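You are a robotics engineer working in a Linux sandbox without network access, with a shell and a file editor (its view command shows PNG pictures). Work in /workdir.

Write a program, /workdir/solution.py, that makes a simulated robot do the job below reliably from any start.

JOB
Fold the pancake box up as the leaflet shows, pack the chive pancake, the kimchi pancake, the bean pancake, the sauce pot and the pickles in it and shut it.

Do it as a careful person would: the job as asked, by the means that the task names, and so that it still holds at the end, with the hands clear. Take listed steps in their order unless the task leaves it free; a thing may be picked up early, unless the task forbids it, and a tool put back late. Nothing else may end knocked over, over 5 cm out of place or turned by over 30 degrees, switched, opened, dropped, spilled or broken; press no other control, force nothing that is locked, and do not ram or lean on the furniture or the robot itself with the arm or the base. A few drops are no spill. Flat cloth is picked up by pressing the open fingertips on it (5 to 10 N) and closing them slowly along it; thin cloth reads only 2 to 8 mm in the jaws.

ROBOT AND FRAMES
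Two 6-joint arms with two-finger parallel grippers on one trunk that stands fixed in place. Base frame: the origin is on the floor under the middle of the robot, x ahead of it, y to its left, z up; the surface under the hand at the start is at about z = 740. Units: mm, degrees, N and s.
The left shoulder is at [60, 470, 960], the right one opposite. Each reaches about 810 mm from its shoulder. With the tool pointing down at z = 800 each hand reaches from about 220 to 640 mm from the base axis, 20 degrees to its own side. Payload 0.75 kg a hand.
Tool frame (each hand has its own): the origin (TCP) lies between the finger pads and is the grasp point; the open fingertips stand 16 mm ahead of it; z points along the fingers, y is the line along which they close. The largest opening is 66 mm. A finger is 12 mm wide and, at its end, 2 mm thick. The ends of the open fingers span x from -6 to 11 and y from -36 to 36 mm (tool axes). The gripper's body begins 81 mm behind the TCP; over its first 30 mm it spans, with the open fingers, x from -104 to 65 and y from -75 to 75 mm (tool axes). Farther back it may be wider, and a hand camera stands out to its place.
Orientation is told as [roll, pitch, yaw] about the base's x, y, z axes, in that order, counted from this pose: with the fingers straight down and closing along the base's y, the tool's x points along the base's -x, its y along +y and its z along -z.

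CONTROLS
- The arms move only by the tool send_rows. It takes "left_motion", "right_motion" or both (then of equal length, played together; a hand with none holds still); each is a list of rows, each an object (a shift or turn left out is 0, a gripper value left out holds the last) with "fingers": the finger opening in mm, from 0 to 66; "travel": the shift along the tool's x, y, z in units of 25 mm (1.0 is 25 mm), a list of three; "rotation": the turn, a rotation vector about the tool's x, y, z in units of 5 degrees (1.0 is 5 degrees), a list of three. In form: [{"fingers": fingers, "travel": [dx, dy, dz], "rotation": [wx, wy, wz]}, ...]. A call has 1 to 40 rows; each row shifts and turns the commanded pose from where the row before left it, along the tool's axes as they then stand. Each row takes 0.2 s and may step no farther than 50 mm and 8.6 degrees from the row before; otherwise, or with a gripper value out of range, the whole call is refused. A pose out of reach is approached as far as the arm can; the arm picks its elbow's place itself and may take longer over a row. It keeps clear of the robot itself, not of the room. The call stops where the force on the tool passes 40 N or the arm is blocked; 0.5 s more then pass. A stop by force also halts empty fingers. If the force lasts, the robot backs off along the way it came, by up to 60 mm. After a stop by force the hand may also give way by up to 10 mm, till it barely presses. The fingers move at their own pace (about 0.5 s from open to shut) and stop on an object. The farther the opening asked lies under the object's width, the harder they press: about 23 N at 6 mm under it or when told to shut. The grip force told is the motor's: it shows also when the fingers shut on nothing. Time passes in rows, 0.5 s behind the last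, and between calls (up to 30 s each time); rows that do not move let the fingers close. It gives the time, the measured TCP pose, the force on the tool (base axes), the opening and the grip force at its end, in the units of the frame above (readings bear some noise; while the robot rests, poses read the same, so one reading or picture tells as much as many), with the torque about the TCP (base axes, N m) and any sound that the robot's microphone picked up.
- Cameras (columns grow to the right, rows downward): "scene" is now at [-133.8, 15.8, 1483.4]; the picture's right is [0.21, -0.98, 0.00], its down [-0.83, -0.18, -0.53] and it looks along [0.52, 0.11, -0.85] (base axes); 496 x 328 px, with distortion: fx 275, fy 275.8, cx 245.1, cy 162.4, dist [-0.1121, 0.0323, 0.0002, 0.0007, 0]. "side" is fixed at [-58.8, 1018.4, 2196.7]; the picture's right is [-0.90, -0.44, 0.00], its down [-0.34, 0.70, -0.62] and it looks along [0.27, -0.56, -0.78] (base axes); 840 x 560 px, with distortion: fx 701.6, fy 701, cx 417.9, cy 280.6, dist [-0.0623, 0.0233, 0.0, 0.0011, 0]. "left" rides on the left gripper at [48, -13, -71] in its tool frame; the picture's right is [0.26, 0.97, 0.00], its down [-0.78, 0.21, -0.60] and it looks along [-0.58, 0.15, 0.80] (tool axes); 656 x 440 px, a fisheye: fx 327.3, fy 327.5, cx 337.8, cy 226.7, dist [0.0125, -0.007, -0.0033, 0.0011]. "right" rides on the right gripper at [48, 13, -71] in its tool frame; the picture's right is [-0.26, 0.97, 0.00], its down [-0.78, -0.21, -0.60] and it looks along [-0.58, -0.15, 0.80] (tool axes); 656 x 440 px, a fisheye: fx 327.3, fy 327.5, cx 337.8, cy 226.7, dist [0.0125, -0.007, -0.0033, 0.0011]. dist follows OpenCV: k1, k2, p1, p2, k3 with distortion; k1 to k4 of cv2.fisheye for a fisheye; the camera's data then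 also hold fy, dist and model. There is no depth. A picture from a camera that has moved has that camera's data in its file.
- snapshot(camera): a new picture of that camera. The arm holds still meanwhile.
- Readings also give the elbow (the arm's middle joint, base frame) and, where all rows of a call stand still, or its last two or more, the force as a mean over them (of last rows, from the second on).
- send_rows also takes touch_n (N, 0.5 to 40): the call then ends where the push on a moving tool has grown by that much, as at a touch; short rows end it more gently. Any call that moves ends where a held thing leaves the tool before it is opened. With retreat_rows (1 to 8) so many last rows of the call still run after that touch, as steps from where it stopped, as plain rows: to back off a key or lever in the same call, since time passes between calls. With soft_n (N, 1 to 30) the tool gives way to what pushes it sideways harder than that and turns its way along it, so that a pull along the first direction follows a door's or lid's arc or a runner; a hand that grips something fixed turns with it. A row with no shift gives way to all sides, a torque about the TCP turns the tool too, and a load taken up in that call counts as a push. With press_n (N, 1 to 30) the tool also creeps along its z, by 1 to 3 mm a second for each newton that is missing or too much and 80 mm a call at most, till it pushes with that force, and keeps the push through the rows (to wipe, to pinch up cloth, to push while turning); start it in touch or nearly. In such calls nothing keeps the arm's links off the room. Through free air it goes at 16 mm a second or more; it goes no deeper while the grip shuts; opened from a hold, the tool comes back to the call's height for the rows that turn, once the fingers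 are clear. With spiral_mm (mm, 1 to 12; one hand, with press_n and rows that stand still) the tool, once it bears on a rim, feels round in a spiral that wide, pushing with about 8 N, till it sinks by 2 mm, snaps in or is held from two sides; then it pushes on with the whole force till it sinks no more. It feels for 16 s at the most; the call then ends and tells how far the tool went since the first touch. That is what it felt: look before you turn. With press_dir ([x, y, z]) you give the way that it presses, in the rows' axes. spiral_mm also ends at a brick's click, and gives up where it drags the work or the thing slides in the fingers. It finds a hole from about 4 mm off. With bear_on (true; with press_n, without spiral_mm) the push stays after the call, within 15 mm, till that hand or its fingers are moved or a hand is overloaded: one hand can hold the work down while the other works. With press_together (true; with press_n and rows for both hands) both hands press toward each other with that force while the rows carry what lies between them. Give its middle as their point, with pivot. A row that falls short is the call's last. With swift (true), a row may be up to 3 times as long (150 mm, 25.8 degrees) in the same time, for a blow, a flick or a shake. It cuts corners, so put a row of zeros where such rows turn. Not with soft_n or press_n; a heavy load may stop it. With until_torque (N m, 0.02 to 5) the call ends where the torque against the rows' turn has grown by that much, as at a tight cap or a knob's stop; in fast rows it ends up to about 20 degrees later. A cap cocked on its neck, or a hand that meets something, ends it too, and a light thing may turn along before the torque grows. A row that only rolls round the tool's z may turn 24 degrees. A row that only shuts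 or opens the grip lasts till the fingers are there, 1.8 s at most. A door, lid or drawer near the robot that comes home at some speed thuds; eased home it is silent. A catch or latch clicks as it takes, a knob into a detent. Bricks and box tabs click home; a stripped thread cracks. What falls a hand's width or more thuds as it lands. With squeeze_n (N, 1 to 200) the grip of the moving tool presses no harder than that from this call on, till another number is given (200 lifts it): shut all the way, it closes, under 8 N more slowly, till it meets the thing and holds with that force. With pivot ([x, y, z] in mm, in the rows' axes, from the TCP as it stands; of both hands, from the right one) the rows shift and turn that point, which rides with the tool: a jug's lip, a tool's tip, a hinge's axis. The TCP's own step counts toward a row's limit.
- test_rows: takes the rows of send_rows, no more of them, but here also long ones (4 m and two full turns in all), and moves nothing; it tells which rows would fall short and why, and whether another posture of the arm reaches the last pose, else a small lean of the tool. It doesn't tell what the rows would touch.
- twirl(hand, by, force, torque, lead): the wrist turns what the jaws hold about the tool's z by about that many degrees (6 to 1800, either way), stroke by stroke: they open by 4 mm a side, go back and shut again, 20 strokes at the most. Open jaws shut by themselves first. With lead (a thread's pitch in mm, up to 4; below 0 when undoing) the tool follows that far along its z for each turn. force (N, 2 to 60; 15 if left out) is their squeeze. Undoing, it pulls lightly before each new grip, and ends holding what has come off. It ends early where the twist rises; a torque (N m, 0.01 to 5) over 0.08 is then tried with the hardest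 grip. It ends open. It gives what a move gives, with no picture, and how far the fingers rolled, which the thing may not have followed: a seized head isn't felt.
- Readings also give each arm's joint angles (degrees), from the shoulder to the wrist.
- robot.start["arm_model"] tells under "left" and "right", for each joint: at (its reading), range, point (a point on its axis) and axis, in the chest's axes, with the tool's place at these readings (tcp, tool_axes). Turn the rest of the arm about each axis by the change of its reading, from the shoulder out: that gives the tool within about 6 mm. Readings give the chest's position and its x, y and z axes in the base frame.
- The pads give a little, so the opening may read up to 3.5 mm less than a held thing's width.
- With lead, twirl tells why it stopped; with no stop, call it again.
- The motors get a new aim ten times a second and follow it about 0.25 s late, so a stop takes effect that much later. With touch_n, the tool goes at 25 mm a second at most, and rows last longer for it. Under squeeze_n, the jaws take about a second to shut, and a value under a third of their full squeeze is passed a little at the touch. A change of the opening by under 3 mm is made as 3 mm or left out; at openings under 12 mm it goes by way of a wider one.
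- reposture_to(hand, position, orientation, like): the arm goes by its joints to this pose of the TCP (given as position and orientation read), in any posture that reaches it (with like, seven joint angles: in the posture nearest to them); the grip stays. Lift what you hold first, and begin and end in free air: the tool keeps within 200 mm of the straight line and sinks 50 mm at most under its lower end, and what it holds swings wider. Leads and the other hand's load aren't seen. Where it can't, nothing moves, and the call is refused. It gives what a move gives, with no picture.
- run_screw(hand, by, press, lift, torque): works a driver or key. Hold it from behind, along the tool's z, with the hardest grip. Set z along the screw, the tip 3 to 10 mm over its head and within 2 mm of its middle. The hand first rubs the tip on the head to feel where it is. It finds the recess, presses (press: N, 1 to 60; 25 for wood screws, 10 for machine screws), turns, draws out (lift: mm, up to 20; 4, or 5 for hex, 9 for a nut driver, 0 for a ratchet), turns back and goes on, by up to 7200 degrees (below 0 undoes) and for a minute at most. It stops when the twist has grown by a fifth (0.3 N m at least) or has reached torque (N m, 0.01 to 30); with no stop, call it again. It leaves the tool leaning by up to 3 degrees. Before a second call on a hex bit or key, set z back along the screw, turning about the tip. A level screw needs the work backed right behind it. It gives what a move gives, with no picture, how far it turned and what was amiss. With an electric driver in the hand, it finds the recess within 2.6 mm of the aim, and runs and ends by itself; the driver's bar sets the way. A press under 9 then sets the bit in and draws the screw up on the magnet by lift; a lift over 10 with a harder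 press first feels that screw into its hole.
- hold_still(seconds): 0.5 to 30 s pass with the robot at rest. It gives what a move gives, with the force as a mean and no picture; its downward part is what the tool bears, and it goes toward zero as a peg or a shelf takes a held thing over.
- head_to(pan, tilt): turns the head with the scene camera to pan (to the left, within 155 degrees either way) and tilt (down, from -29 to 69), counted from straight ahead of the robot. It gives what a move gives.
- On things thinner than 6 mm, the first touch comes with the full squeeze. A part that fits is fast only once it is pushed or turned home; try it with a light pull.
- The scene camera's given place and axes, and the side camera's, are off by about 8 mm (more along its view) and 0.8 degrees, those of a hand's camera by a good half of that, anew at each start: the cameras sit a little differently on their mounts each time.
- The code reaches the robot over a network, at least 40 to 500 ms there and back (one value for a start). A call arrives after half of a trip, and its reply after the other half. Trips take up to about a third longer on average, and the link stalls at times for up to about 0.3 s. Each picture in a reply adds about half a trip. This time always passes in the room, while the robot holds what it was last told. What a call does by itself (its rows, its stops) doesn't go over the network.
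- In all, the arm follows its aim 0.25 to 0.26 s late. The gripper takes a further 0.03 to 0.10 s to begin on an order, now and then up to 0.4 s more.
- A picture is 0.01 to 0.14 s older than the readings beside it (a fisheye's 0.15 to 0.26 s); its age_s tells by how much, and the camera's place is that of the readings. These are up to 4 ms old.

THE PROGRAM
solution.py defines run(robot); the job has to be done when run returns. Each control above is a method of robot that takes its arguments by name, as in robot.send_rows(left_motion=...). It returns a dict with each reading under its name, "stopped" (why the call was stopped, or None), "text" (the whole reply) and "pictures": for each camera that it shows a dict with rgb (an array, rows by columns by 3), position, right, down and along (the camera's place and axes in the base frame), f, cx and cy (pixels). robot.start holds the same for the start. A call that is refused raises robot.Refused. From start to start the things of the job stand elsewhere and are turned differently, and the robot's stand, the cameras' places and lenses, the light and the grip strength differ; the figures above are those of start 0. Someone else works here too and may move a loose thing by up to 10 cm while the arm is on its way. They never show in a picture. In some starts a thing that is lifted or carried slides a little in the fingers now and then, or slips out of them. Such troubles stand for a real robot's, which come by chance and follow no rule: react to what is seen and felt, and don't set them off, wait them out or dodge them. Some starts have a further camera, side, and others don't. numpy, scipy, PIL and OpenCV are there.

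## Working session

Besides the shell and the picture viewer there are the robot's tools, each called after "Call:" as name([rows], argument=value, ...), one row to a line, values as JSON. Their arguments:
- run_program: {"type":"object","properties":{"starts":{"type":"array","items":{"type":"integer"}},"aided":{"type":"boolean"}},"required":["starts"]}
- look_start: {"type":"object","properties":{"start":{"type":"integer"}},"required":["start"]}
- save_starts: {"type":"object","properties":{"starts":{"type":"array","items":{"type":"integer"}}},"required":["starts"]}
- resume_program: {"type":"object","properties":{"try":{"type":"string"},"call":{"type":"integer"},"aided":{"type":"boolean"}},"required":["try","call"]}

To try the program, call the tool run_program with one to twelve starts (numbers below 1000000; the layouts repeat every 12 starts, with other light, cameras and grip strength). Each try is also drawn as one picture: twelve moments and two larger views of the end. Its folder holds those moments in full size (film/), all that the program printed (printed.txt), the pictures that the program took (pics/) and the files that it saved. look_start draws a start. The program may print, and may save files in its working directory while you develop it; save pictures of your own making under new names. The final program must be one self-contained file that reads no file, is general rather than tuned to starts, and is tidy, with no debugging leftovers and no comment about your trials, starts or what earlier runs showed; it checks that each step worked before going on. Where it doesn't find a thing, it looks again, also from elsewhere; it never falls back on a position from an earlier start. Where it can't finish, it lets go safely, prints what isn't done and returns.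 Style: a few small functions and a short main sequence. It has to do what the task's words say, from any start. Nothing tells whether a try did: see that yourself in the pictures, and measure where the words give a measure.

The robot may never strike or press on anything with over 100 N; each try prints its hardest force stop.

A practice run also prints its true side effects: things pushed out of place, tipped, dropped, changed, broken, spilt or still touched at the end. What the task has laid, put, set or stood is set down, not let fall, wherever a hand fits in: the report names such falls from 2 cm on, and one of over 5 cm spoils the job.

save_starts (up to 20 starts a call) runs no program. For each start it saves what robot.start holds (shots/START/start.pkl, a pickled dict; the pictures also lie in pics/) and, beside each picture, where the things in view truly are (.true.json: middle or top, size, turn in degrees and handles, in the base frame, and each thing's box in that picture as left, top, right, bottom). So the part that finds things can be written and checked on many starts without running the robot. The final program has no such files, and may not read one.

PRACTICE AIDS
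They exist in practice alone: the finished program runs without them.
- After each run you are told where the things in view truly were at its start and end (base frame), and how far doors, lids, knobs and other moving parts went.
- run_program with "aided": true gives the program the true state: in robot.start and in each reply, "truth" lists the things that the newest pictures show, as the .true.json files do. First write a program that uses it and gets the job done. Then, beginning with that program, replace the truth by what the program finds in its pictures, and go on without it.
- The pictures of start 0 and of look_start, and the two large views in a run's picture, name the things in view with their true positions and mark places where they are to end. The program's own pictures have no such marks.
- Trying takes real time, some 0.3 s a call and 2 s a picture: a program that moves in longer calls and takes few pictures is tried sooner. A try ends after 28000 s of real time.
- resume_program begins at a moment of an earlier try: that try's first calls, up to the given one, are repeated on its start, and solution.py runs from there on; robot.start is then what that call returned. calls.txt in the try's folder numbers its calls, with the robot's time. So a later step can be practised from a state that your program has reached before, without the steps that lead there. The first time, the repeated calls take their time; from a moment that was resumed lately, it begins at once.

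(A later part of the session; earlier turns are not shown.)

```bash
cd /workdir; ls w; wc -l w/core.py w/rig.py w/box.py w/see.py w/eyes.py w/fold.py w/pack.py w/main.py w/steps.py w/dev.py
```

```text
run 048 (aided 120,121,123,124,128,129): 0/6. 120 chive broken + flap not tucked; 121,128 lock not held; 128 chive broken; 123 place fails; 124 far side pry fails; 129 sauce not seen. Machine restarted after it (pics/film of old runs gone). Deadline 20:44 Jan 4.
Q.pkl
a.png
all.png
b.png
bak45
base.py
box.py
build.py
cal42.pkl
cam.py
core.py
d1.py
dev.py
dry.sh
ds.py
e1.py
e2.py
e3.py
e4.py
e5.py
e6.py
e7.py
e8.py
e9.py
ed.py
eyes.py
fing.py
fit0.py
fit1.py
fit2.py
fit3.py
fit4.py
fold.py
he.npy
l0.py
l1.py
l2.py
l3.py
lF.py
lay.py
lb.py
left_mount.npy
lf.py
lg.py
lh.py
lib0.py
lk.py
main.py
mk.py
nt.sh
o1.txt
o2.txt
pack.py
prof.py
pv.pkl
rig.py
rig_old.py
right_mount.npy
room.py
s1.py
s2.py
s2_closing_ok.py
scan.py
see.py
steps.py
t1.py
t2.py
t3.py
t4.py
t5.py
t6.py
t7.py
t8.py
tune.py
v.py
x1.py
  159 w/core.py
  233 w/rig.py
   43 w/box.py
  257 w/see.py
  145 w/eyes.py
  402 w/fold.py
  268 w/pack.py
   26 w/main.py
   12 w/steps.py
  116 w/dev.py
 1661 total
```

```bash
cd /workdir/w; cat rig.py box.py
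```

```text
# ---------------------------------------------------------------- motion in the box's frame

class Trouble(Exception):
    """A step that cannot be done."""


class Stopped(Trouble):
    """A move that the robot broke off."""


@dataclass
class Pose:
    """Fingertip midpoint, tool axes, opening and the force to exert, in the box's frame."""
    at: np.ndarray
    axes: np.ndarray
    gap: float
    push: np.ndarray

    def moved(self, shift, **changes):
        return replace(self, at=self.at + shift, **changes)

    def pushing(self, push):
        return replace(self, push=np.array(push, float))

    def backed(self, distance):
        return self.moved(-distance * self.axes[:, 2])

    def above(self, height):
        return self.moved(max(0, height - self.at[2]) * Z, push=np.zeros(3))


def pose(at, axes, gap=0, finger=None, push=(0, 0, 0)):
    """A pose with the fingertips' midpoint at `at`, or with the fingertip on the side `finger` there."""
    side = 0 if finger is None else np.sign(axes[:, 1] @ finger)
    return Pose(np.array(at, float) - side * gap / 2 * axes[:, 1], axes, gap, np.array(push, float))


def upright(yaw):
    """Tool axes with the fingers down and the back of the hand facing `yaw`."""
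    return rot(Z, yaw) @ DOWN


def lean(toward, degrees):
    """The rotation that tips the wrist toward a level direction."""
    return rot(unit(np.cross(Z, toward)), degrees)


class Frame:
    """The box's frame: x away from the robot, y toward the lid, z up; a mirror image if the lid lies right."""

    def __init__(self, origin, toward_lid):
        self.origin = np.array([origin[0], origin[1], TABLE])
        y = unit([toward_lid[0], toward_lid[1], 0])
        self.sense = np.sign(y[1])
        self.axes = np.c_[self.sense * np.cross(y, Z), y, Z]

    def moved(self, by):
        """Shifted along the robot's x and y, and turned."""
        return Frame(self.origin[:2] + by[:2], rot(Z, by[2]) @ self.axes[:, 1])

    def world(self, points):
        return np.asarray(points) @ self.axes.T + self.origin

    def local(self, points):
        return (points - self.origin) @ self.axes

    def world_pose(self, p):
        return self.world(p.at), self.axes @ p.axes * [1, self.sense, 1]

    def local_pose(self, tip, axes, gap, push):
        return Pose(self.local(tip), self.axes.T @ axes * [1, self.sense, 1], gap, push @ self.axes)


class Rig:
    """Both arms, moved by poses in the box's frame."""

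    def __init__(self, robot):
        self.robot = robot
        self.arms = [Arm(name, robot.start) for name in ("left", "right")]
        self.frame = Frame([400, 0], Y)
        self.head_mount = np.zeros(6)
        self.angles, self.foods, self.packed, self.table, self.clicks = {}, {}, [], None, 0

    @property
    def back(self):
        """The arm on the lid's side."""
        return self.arms[int(self.frame.sense < 0)]

    @property
    def front(self):
        return self.other(self.back)

    def other(self, arm):
        return self.arms[arm is self.arms[0]]

    def side(self, arm):
        return 1 if arm is self.back else -1

    def tilted(self, arm, ahead, aside, yaw):
        """Tool axes that lean away from the robot and toward the arm's own side, and are turned inward."""
        return lean(X, ahead) @ lean(self.side(arm) * Y, aside) @ upright(-self.side(arm) * yaw)

    def call(self, control, **arguments):
        reply = getattr(self.robot, control)(**arguments)
        self.clicks += str(reply.get("heard")).count("click")
        if "left_position" in reply:
            for arm in self.arms:
                arm.read(reply)
        return reply

    def at(self, tip, axes, gap):
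        """A pose that is given in the robot's frame."""
        return self.frame.local_pose(np.array(tip, float), axes, gap, 0 * Z)

    def aimed(self, arm):
        return self.frame.local_pose(*arm.forward(arm.aim), arm.gap, arm.push)

    def reached(self, arm):
        return self.frame.local_pose(*arm.where(), arm.opening, arm.push)

    def line(self, arm, poses, step):
        """Joint targets, a row each, along straight lines through the poses."""
        q, a, targets = arm.aim, self.aimed(arm), []
        for b in poses:
            turn = turn_between(a.axes, b.axes)
            rows = max(np.linalg.norm(b.at - a.at) / step, np.linalg.norm(turn) / min(step, 6),
                       np.linalg.norm(b.push - a.push) / 3)
            for s in np.linspace(0, 1, int(rows) + 2)[1:]:
                p = Pose(a.at + s * (b.at - a.at), a.axes @ rot(turn, s), 0, 0)
                q = arm.inverse(*self.frame.world_pose(p), q)
                targets.append((q, a.gap + s * (b.gap - a.gap), self.frame.axes @ (a.push + s * (b.push - a.push))))
            a = b
        return targets

    def swing(self, arm, goal, step=35):
        """Joint targets that turn the wrist's joints evenly while the fingertips go straight."""
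        tip, axes = self.frame.world_pose(goal)
        first, last = arm.aim, arm.inverse(tip, axes, EASY)
        start = arm.forward(first)[0]
        rows = max(np.linalg.norm(tip - start), 4 * abs(last - first).sum()) / step
        targets = []
        for s in np.linspace(0, 1, int(rows) + 2)[1:]:
            q = first + s * (last - first)
            for _ in range(4):
                jacobian = arm.jacobian(q)[:, :3]
                miss = start + s * (tip - start) - arm.forward(q)[0]
                q[:3] += np.linalg.solve(jacobian.T @ jacobian + 3 * np.eye(3), jacobian.T @ miss)
            targets.append((q, goal.gap, np.zeros(3)))
        return targets

    def play(self, plans, wait=1, **options):
        """Send joint targets; an arm without any keeps its own."""
        plans = {arm: plans.get(arm, [(arm.aim, arm.gap, arm.push)]) for arm in self.arms}
        done, count = 0, max(map(len, plans.values())) + wait
        while done < count:
            batch = range(done, min(done + 40, count))
            rows = {arm.name + "_motion": [arm.row(*plan[min(i, len(plan) - 1)]) for i in batch]
                    for arm, plan in plans.items()}
            stop = self.call("send_rows", **rows, **options)["stopped"]
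            if not stop:
                done += 40
            elif "left the tool" in stop:
                done += max(1, int(re.findall(r"\d+", stop + " 1")[0]))
                for arm in self.arms:
                    arm.command, arm.unsure = arm.reading, True
            else:
                for arm in self.arms:
                    arm.rebase()
                raise Stopped(stop)
        for arm in self.arms:
            arm.aim = arm.inverse(*arm.forward(arm.aim), arm.joints)

    def go(self, arm, *poses, step=20, **options):
        self.play({arm: self.line(arm, poses, step)}, **options)

    def reposture(self, arm, tcp, axes, like):
        """Command a pose outright, so that the commanded pose is known again."""
        angles = Rotation.from_matrix(axes @ DOWN).as_euler("xyz", degrees=True)
        with suppress(self.robot.Refused):
            self.call("reposture_to", hand=arm.name, position=list(map(float, tcp)), orientation=angles.tolist(),
                      like=np.insert(like * arm.signs, 2, 0).tolist())
            arm.command, arm.unsure = (np.array(tcp, float), axes), False

    def travel(self, goals, height=110):
        """Take one or both arms up, across and down to poses in free air."""
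        def leg(plans):
            if plans:
                self.play(plans)
                for moved in plans:
                    moved.learn()
        here = {arm: self.aimed(arm) for arm in goals}
        leg({arm: self.line(arm, [p.above(0), p.above(height)], 25) for arm, p in here.items() if p.at[2] < height - 1})
        for arm in goals:
            arm.trim[:] = 0
            if arm.unsure:
                self.reposture(arm, *arm.command, arm.joints)
        leg({arm: self.swing(arm, p.above(height)) for arm, p in goals.items()})
        leg({arm: self.line(arm, [p], 20) for arm, p in goals.items() if p.at[2] < height - 1})

    def settle(self, arm, within=1.0):
        """Take out what is left of the position error, in free air."""
        goal = arm.aim
        for _ in range(3):
            if np.linalg.norm(arm.where()[0] - arm.forward(goal)[0]) < within:
                break
            arm.aim = arm.joints + arm.offsets
            miss = goal - arm.aim
            miss[3:] = 0
            arm.aim = goal - miss
            arm.trim += np.where(miss * arm.heading > 0, miss, 0) * (abs(arm.heading) > 0.99)
            self.play({arm: [(goal, arm.gap, arm.push)]})

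    def approach(self, arm, goal, height=110):
        self.travel({arm: goal}, height)
        self.settle(arm)

    def let_go(self):
        """Open both hands a little and draw them back."""
        for arm in self.arms:
            loose = self.aimed(arm).moved(0, gap=min(arm.opening + 16, 66), push=0 * Z)
            with suppress(Stopped):
                self.go(arm, loose, wait=3, squeeze_n=200)
                self.go(arm, loose.backed(50), step=10)

    @contextmanager
    def trying(self):
        """Let go if a move is broken off, so that the step can be begun again."""
        try:
            yield
        except Stopped:
            self.let_go()


# ---------------------------------------------------------------- the box

def both_halves(half):
    return half + [(-x, y) for x, y in half[::-1]]


def blank():
    """Each panel's parent, the way it runs from its crease, the crease's place that way, and its outline."""
    panels = {
        "base": (None, X, 0, both_halves([(101.5, -96.5), (101.5, 96.5)])),
        "front": ("base", -Y, 96.5, both_halves([(101.5, -96.5), (101.5, -144.7)])),
        "top": ("front", -Y, 144.7, both_halves([(99, -144.7), (98.5, -151.2)])),
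        "inner": ("top", -Y, 151.2, both_halves([(98.5, -151.2), (95.5, -197)])),
        "back": ("base", Y, 96.5, both_halves([(101.5, 96.5), (101.5, 144.7)])),
        "lid": ("back", Y, 144.7, both_halves([(97, 144.7), (97, 328)])),
        "flap": ("lid", Y, 328, both_halves([(92.4, 328), (80.5, 368)]))}
    for s, end in ((1, "far "), (-1, "near ")):
        for name, parent, way, crease, outline in (
                ("side", "base", s * X, 101.5, [(101.5, -93.3), (149.7, -93.3), (149.7, 93.3), (101.5, 93.3)]),
                ("front ear", end + "side", -Y, 93.3,
                 [(103.5, -93.3), (103.5, -152.4), (137.7, -152.4), (147.7, -131.5), (147.7, -93.3)]),
                ("back ear", end + "side", Y, 93.3,
                 [(103.5, 93.3), (103.5, 149), (137.7, 149), (147.7, 129), (147.7, 93.3)]),
                ("tab", "inner", -Y, 197, [(36, -197), (38, -200), (72, -200), (74, -197)]),
                ("wing", "lid", s * X, 97, [(97, 149), (105, 153), (115.2, 159.8), (125.2, 172.8),
                                            (137, 194.5), (137, 305.5), (97, 321.5)])):
            panels[end + name] = (parent, way, crease, [(s * x, y) for x, y in outline])
    return panels


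PANELS = blank()
LID_PARTS = ("back", "lid", "far wing", "near wing", "flap")


def folded(name, points, angles):
    """Where points of a panel of the flat blank lie when the creases stand at these angles."""
    while name:
        parent, way, crease, _ = PANELS[name]
        hinge = crease * way + 1.5 * Z
        points, name = (points - hinge) @ rot(np.cross(way, Z), angles.get(name, 0)).T + hinge, parent
    return points
```

```bash
cd /workdir/w; cat fold.py
```

```text
# ---------------------------------------------------------------- holding and moving the box

def heel(axes):
    """How far a slanted fingertip's lower corner lies under its middle."""
    return 5 * abs(axes[2, 0])


def hold(rig, arm, x, y, tilt, z=4, force=18):
    """Pin the box to the table with shut fingertips."""
    axes = rig.tilted(arm, *tilt)
    spot = pose([x, y, z + heel(axes)], axes)
    rig.approach(arm, spot.moved(10 * Z))
    rig.go(arm, spot, spot.pushing(-force * Z), step=5)


def work(rig, arm, *poses, step=3, wait=1):
    """Move one hand while the other, which holds the box, leans against its push."""
    holder, plan = rig.other(arm), rig.line(arm, poses, step)
    against = [(holder.aim, holder.gap, holder.push * Z - 0.6 * push * [1, 1, 0]) for _, _, push in plan]
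    rig.play({arm: plan, holder: against}, wait)


def insist(rig, arm, most, seconds):
    """Push harder, up to `most` newtons, till the fingers are where they should be; then let the crease set."""
    for _ in range(4):
        aim = rig.aimed(arm)
        way = unit(aim.push)
        lag = (aim.at - rig.reached(arm).at) @ way
        give = unit(arm.push) @ arm.compliance() @ unit(arm.push)
        if lag < 1 or aim.push @ way > most - 0.05:
            break
        work(rig, arm, aim.pushing(aim.push + min(lag / give, most / 4, most - aim.push @ way) * way))
    rig.call("hold_still", seconds=seconds)


def on_the_way(frame, x, share):
    """The box's frame when it has made this share of the way to lie square, x in front of the robot."""
    return frame.moved(share * np.array([x - frame.origin[0], -frame.origin[1], -atan(*frame.axes[1::-1, 0])]))


def place(rig, x):
    """Drag the box, under a fingertip of each hand, till it lies square, x in front of the robot."""
    spots = {rig.front: pose([0, -45, 5], rig.tilted(rig.front, -8, 15, 0)),
             rig.back: pose([20, 270, 5], rig.tilted(rig.back, 0, 0, 0))}
    for _ in range(5):
        start, goal = rig.frame, on_the_way(rig.frame, x, 1)
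        shift, turn = np.linalg.norm(goal.origin - start.origin), acos(start.axes[0, 0])
        rig.say(f'place {shift:.0f} {turn:.1f}')  #DEV
        if shift < 9 and turn < 2:
            return
        rig.travel({arm: spot.above(15) for arm, spot in spots.items()})
        rig.play({arm: rig.line(arm, [spot, spot.pushing(-9 * Z)], 4) for arm, spot in spots.items()})
        plans = {arm: [] for arm in spots}
        for share in np.linspace(0, 1, int(shift / 6 + turn) + 3):
            rig.frame = on_the_way(start, x, share)
            for arm, spot in spots.items():
                friction = 4 * unit(goal.world(spot.at) - start.world(spot.at))
                plans[arm].append((arm.inverse(*rig.frame.world_pose(spot), arm.aim), 0, friction - 9 * Z))
        rig.play(plans, 3)
        rig.say('drag', rig.back); rig.say('drag', rig.front)  #DEV
        watch(rig, *rig.arms)
        look(rig)
    raise Trouble("the box does not slide to where both hands reach it")


# ---------------------------------------------------------------- folding

def pinned(rig, holder, pin):
    """Have a hand pin the box, and see that the box has not moved before it got there."""
    tries = 0
    while not holder.push.any():
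        if (tries := tries + 1) > 4:
            raise Trouble("the box cannot be held down")
        pin(rig)
        meant = rig.aimed(holder).at
        look(rig)
        if np.linalg.norm(rig.aimed(holder).at - meant) > 5:
            watch(rig, holder)


def crease(rig, arm, name, least, pin, bend):
    """Pin the box and bend a crease, a little farther each time, till it stays at `least` degrees or more."""
    for extra in (0, 4, 7, 9, 10):
        with rig.trying():
            pinned(rig, rig.other(arm), pin)
            bend(extra)
        watch(rig, *[hand for hand in rig.arms if hand is arm or not hand.push.any()])
        look(rig, name)
        if rig.angles[name] >= least - extra / 3:
            return
    raise Trouble(f"the box's {name} does not stay folded")


def pry(rig, arm, hinge, out, length, axes, lift, push, heights):
    """Press an open finger on a flat panel's edge and lift it by friction, so that a fingertip then fits under it."""
    def finger(reach, z, slope, inward=0, upward=0):
        return pose(hinge + reach * out + (z + heel(axes)) * Z, lean(out, slope) @ axes, 66, out, upward * Z - inward * out)
    r = length - 1
    rig.approach(arm, finger(r + 7, 10, 10))
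    for top in heights:
        work(rig, arm, finger(r + 6, 0, 10, 0, -3), finger(r, 0, 10, 0.4 * push, -3), finger(r, 0, 12, push, -2), step=2)
        rig.say('in', arm)  #DEV
        work(rig, arm, *[finger(r * cos(a), r * sin(a), 12 + a / 3, push, lift * min(a / 18, 1) - push * sin(a))
                         for a in np.linspace(0, top, 7)[1:]], step=5, wait=3)
        rig.say('lift', arm)  #DEV
        work(rig, arm, finger(r * cos(0.7 * top), r * sin(0.7 * top), 12 + top / 4.5, 0.6 * push),
             *[finger(reach, r * sin(top / 3), 12 + top / 4.5) for reach in (r, r + 7)], step=5)


def on_edge(hinge, out, length, axes, angle, force, hug):
    """An open finger under a panel's edge at this angle, pushing it on with `force` and toward its crease with `hug`."""
    along, onward = cos(angle) * out + sin(angle) * Z, cos(angle) * Z - sin(angle) * out
    edge, steep = hinge + 1.5 * Z + length * along - 1.5 * onward, max(angle, 62)
    tip = edge - min(np.interp(angle, [25, 70], [8, 13]), edge[2]) * (cos(steep) * out + sin(steep) * Z)
    return pose(tip + heel(axes) * Z, axes, np.interp(angle, [20, 90], [60, 30]), out,
                force * onward - np.interp(angle, [30, 70], [min(hug, 3 * force), 0]) * along)


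ENDS = {"far": 1, "near": -1}
SIDE_TILTS = {"near": ((0, 20, 90), (0, 36, 65)), "far": ((0, 38, 90), (0, 36, 105))}


def on_side(rig, end, angle, force):
    out = ENDS[end] * X
    axes = lean(out, np.interp(angle, [50, 110], [22, 8])) @ rig.tilted(rig.back, *SIDE_TILTS[end][0])
    return on_edge(101.5 * out + 50 * Y, out, 48.2, axes, angle, force, 6)


def fold_side(rig, end):
    """Raise a side and bend it far over, so that it springs back to upright."""
    arm, name, out = rig.back, end + " side", ENDS[end] * X

    def bend(extra):
        now = rig.angles.get(name, 0)
        first, most = max(8, now - 15), 152 + extra * (now > 60)
        if now < 8:
            pry(rig, arm, 101.5 * out + 50 * Y, out, 48.2, rig.tilted(arm, *SIDE_TILTS[end][0]), 7, 17, (8, 36))
        rig.approach(arm, on_side(rig, end, first, 0).moved(8 * out), 110 * (now >= 8))
        work(rig, arm, on_side(rig, end, first, 0),
             *[on_side(rig, end, a, np.interp(a, [first - 4, first + 25, 135, 150], [0, 6.5, 6.5, 9]))
               for a in np.linspace(first + 2, most, 15)], step=6)
        rig.say('arc', arm)  #DEV
        insist(rig, arm, 15 + extra / 2, 5)
        rig.say('held', arm)  #DEV
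        work(rig, arm, *[on_side(rig, end, a, max(0, a - 88) / 8.6) for a in range(140, 69, -10)], step=6)
        rig.angles.update({name: 88, end + " front ear": -22, end + " back ear": -22})

    def pin(_):
        place(rig, {"near": 460, "far": 370}[end])
        hold(rig, rig.front, 35 * ENDS[end], 0, SIDE_TILTS[end][1])
    watch(rig, *rig.arms)
    crease(rig, arm, name, 86, pin, bend)


EAR_TILTS = {"far": ((7, 28, 71), (-27, 20, 90)), "near": ((27, 15, 35), (29, 28, 92))}


def propping(rig, holder, end, gap):
    """One fingertip on the floor of the box and, when wide open, the other against the inside of a side."""
    sign, y, axes = ENDS[end], 52 * rig.side(holder), rig.tilted(holder, *EAR_TILTS[end][1])
    span, z = 66 * abs(axes[:, 1]), 4 + heel(axes)
    return pose([sign * (98.5 + 0.14 * (z + span[2]) - span[0] - 5 * abs(axes[0, 0])), y, z], axes, gap, -sign * X)


def on_ear(rig, arm, end, angle, force):
    """Shut fingers behind an ear's upper edge when the ear stands at this angle."""
    out, way, axes = ENDS[end] * X, rig.side(arm) * Y, rig.tilted(arm, *EAR_TILTS[end][0])
    up, inward = sin(86) * Z + cos(86) * out, cos(86) * Z - sin(86) * out
    along, onward = cos(angle) * way + sin(angle) * inward, cos(angle) * inward - sin(angle) * way
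    shaft = 18 * axes[:, 2] / (axes[:, 2] @ up)
    edge = 101.5 * out + 93.3 * way + 1.5 * Z + 46 * up + (np.interp(angle, [0, 60], [42, 36]) + shaft @ along / 2) * along
    return pose(edge - max(9, 4 - shaft @ onward) * onward - shaft, axes, push=force * onward)


def fold_ear(rig, arm, end):
    """Turn an ear far in, so that it springs back to square, while the other hand props its side."""
    name, most, least = (end + " back ear", 160, 90) if arm is rig.back else (end + " front ear", 143, 80)
    holder = rig.other(arm)

    def bend(extra):
        first = 45 if rig.angles.get(name, 0) > 60 else -55
        rig.go(holder, propping(rig, holder, end, 66).pushing(-14 * Z), step=3)
        rig.travel({arm: on_ear(rig, arm, end, first, 0)}, 75)
        work(rig, arm, *[on_ear(rig, arm, end, a, np.interp(a, [-20, 10], [0, 1.6]))
                         for a in np.linspace(first + 10, most + extra, 15)], step=9)
        insist(rig, arm, 4, 3)
        rig.say('held', arm)  #DEV
        work(rig, arm, *[on_ear(rig, arm, end, a, max(0, a - 85) / 38) for a in np.linspace(135, 70, 6)], step=9)
        rig.go(holder, propping(rig, holder, end, 40).pushing(-14 * Z), step=3)
        rig.angles[name] = least + 5

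    def pin(_):
        place(rig, 395)
        loose = propping(rig, holder, end, 40)
        rig.approach(holder, loose.moved(10 * Z))
        rig.go(holder, loose, loose.pushing(-14 * Z), step=3)
    watch(rig, *rig.arms)
    crease(rig, arm, name, least, pin, bend)


AT_FRONT = lean(-X, 10) @ DOWN


def on_front(angle, force):
    axes = lean(-Y, np.interp(angle, [50, 95], [22, 0])) @ AT_FRONT
    return on_edge(-96.5 * Y, -Y, 100.5, axes, angle, force, 3)


def pin_for_front(rig):
    place(rig, 395)
    hold(rig, rig.back, 13, 38, (8, 27, 68))


def raise_front(rig):
    """Bend the front wall up against the ears."""
    arm = rig.front

    def bend(extra):
        pry(rig, arm, -96.5 * Y, -Y, 100.5, DOWN, 3.3, 9 + extra / 4, (9, 32))
        work(rig, arm, on_front(4, 0).moved(-8 * Y))
        work(rig, arm, on_front(4, 0), on_front(4, 1),
             *[on_front(a, np.interp(a, [5, 35], [1, 3.3])) for a in np.linspace(10, 95, 12)], step=8, wait=8)
        rig.say('up', arm)  #DEV
        work(rig, arm, *[on_front(a, np.interp(a, [50, 95], [0, 3.3])) for a in np.linspace(90, 35, 6)], step=8)
        rig.angles["front"] = 47
    watch(rig, *rig.arms)
    crease(rig, arm, "front", 38, pin_for_front, bend)


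def rolling(front, curl):
    """A fingertip on the inner wall, at this angle of the front wall and this sum of the two creases above it."""
    a = front + curl - 90
    tip = folded("inner", np.array([0, -184.5, -1]), {"front": front, "top": curl / 2, "inner": curl / 2})
    return pose(tip - np.interp(a, [0, 20, 90], [1.5, 5, 0]) * Y, lean(-Y, np.interp(a, [-30, 5], [25, 0])) @ AT_FRONT,
                np.interp(a, [-50, 5, 20, 70, 110, 140], [0, 30, 30, 56, 56, 42]), Y,
                np.interp(a, [-45, 0, 80, 110, 160], [0, 3, 7, 7, 0]) * rot(X, -a) @ Y)


TAP_TILTS = {"far": (3, 34, 110), "near": (27, 14, 21)}


def tap_side(rig, end):
    """Nudge a side, which the prop has eased outward, upright again."""
    arm, sign, axes = rig.front, ENDS[end], rig.tilted(rig.front, *TAP_TILTS[end])
    shaft = 15 * axes[:, 2] / axes[2, 2]
    touch = pose([sign * (103 + max(8 - sign * shaft[0], 4)), -70 - shaft[1], 34], axes)
    rig.travel({arm: touch.moved(26 * sign * X)})
    work(rig, arm, touch.pushing(-2 * sign * X))
    rig.say('tap', arm)  #DEV
    work(rig, arm, touch.moved(22 * sign * X))


def seat_tabs(rig):
    """Pinch the double wall at its foot, then press on its top."""
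    arm, axes = rig.front, AT_FRONT
    for _ in range(3):
        work(rig, arm, pose([0, -85, 7], axes, 28, push=-8 * Z))
        insist(rig, arm, 20, 0.5)
        rig.say('down', arm)  #DEV
        work(rig, arm, pose([0, -93.3, 7], axes, 8), pose([0, -93.3, 7], axes), step=2, wait=5)
        rig.say('shut', arm)  #DEV
        if arm.opening < 12:
            break
    work(rig, arm, pose([0, -93.3, 4], axes, push=-6 * Z), step=2, wait=5)
    pinched = arm.opening < 12
    work(rig, arm, pose([0, -93.3, 8], axes, 24), wait=5)
    rig.go(arm, pose([0, -93.3, 70], axes, 24))
    if pinched:
        ridge = pose([0, -90, 53], rig.tilted(arm, 0, 0, -74))
        rig.approach(arm, ridge.moved(10 * Z), 70)
        rig.go(arm, ridge, ridge.pushing(-26 * Z), step=3, wait=3)
        rig.say('press', arm)  #DEV


def lock_front(rig):
    """Roll the inner wall over the ears and press its tabs in, till they are heard to click."""
    arm, clicks = rig.front, rig.clicks
    straight = [(front, 0) for front in np.linspace(42, 90, 6)] + [(90, curl) for curl in range(30, 141, 10)]
    curled = [(48, 50), (48, 75), (48, 100), (64, 100), (80, 100), (95, 100), (95, 115), (92, 130), (90, 140)]

    def bend(_):
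        astride = pose([0, -85, 20], AT_FRONT, 28, push=-5 * Z)
        if rig.angles["front"] < 80:
            for end in ENDS:
                tap_side(rig, end)
            path = [rolling(*angles) for angles in (curled if "inner" in rig.angles else straight)]
            rig.approach(arm, path[0].moved(-25 * Y, push=0 * Z))
            work(rig, arm, *path, astride, step=5)
            rig.say('over', arm)  #DEV
        else:
            rig.approach(arm, pose([0, -90, 20], AT_FRONT, 36))
        rig.angles = dict.fromkeys([*rig.angles, "top", "inner"], 89.5)
        seat_tabs(rig)
    for _ in range(3):
        if rig.clicks == clicks:
            crease(rig, arm, "front", 83, pin_for_front, bend)


def pin_for_lid(rig):
    hold(rig, rig.front, 0, 0, (0, 25, 90))


def raise_back(rig):
    """Bend the back wall up by the far end of the lid."""
    arm = rig.back

    def hook(a):
        return pose([0, 96.5 + 247.5 * cos(a), 2 + 247.5 * sin(a)], lean(Y, np.interp(a, [40, 95], [48, 36])) @ DOWN, 66, Y)

    def bend(extra):
        pry(rig, arm, 96.5 * Y, Y, 271.5, DOWN, 1.2, 7 + extra / 3, (36,))
        work(rig, arm, hook(1).moved(30 * Y), hook(1), step=8)
        work(rig, arm, *map(hook, np.linspace(3, 103, 14)), step=14, wait=15)
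        rig.say('up', arm)  #DEV
        work(rig, arm, *map(hook, np.linspace(95, 38, 8)), step=14)
        rig.go(arm, rig.aimed(arm).backed(50))
        rig.angles.update(back=33, lid=12)
    watch(rig, *rig.arms)
    place(rig, 395)
    crease(rig, arm, "back", 20, pin_for_lid, bend)


def jaws(rig, name, along, swing, roll, spot, gap, sink=0):
    """Jaws that reach round a rim of the lid, at a spot (outward, upward) from the crease of the panel there."""
    _, out, crease_at, _ = PANELS[name]
    axis = np.cross(out, Z)
    y = rot(axis, roll) @ Z
    z = rot(y, swing) @ rot(axis, roll) @ -out
    at = (crease_at + spot[0]) * out + along * abs(axis) + (1.5 + spot[1]) * Z
    at, *ends = folded("lid", at + [0 * Z, np.cross(z, y), -y, z], {**rig.angles, "back": rig.angles["back"] - sink})
    return pose(at, (ends - at).T, gap)


def twist(rig, name, along, swing, most, sink=0):
    """Take a wing or the flap between the fingers and turn it about its crease."""
    arm = rig.back

    def grip(a, gap=0):
        spot = (27 - sink / 2) * np.array([cos(a), sin(a)])
        return jaws(rig, name, along, swing, a, spot, gap, np.interp(a, [55, most], [0, sink]))
    rig.travel({arm: grip(0, 60).backed(50)}, 265)
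    rig.go(arm, grip(0, 60))
    rig.settle(arm)
    rig.go(arm, grip(0), wait=4)
    rig.say('grip', arm)  #DEV
    if arm.opening > 1:
        rig.go(arm, *map(grip, np.linspace(0, most, 8)), wait=5)
        rig.say('twist', arm)  #DEV
        rig.go(arm, *map(grip, np.linspace(most, most - 56, 4)))
        rig.angles[name] = 0.52 * most
    loose = rig.aimed(arm).moved(0, gap=24)
    rig.go(arm, loose, wait=3)
    rig.go(arm, loose.backed(45))


def squeeze(rig, name, most):
    """Press a half-folded wing nearly flat on the lid, with one finger behind the lid."""
    arm, sign = rig.back, ENDS[name.split()[0]]

    def grip(a, more):
        tip, edge = np.array([-23, -1.5]), 40 * np.array([cos(a), sin(a)])
        roll = atan(*(edge - tip))
        spot = (tip + edge) / 2 + np.clip(roll / 8, -3, 3) * np.array([cos(roll), -sin(roll)])
        return jaws(rig, name, 293, sign * (90 - 0.37 * roll), -roll, spot, np.linalg.norm(edge - tip) + more)
    wide = jaws(rig, name, 293, sign * 87, -10, (-3, 20), 66)
    rig.travel({arm: wide.backed(85)}, 250)
    rig.go(arm, wide)
    rig.settle(arm)
    rig.go(arm, grip(73, -2).moved(0, gap=66), grip(73, -2), wait=3)
    rig.say('touch', arm)  #DEV
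    rig.go(arm, *[grip(a, np.interp(a, [73, 150], [-2, -5])) for a in np.linspace(73, most, 9)], step=4, wait=25)
    rig.say('squeeze', arm)  #DEV
    loose = grip(118, 0).moved(0, gap=66)
    rig.go(arm, grip(135, -2), grip(118, 0), loose, step=4, wait=3)
    rig.go(arm, loose.backed(85))
    rig.angles[name] = 94


def fold_wing(rig, end):
    name = end + " wing"
    crease(rig, rig.back, name, 55, pin_for_lid, lambda extra: twist(rig, name, 292, 68 * ENDS[end], 130))
    crease(rig, rig.back, name, 84, pin_for_lid, lambda extra: squeeze(rig, name, 151 + extra))


def fold_flap(rig):
    crease(rig, rig.back, "flap", 50, pin_for_lid, lambda extra: twist(rig, "flap", -30, 20, 115 + extra, 20))


def fold_box(rig):
    for end in ("near", "far"):
        fold_side(rig, end)
    for arm in (rig.back, rig.front):
        for end in ENDS:
            fold_ear(rig, arm, end)
    raise_front(rig)
    lock_front(rig)
    raise_back(rig)
    for end in ENDS:
        fold_wing(rig, end)
    fold_flap(rig)
```

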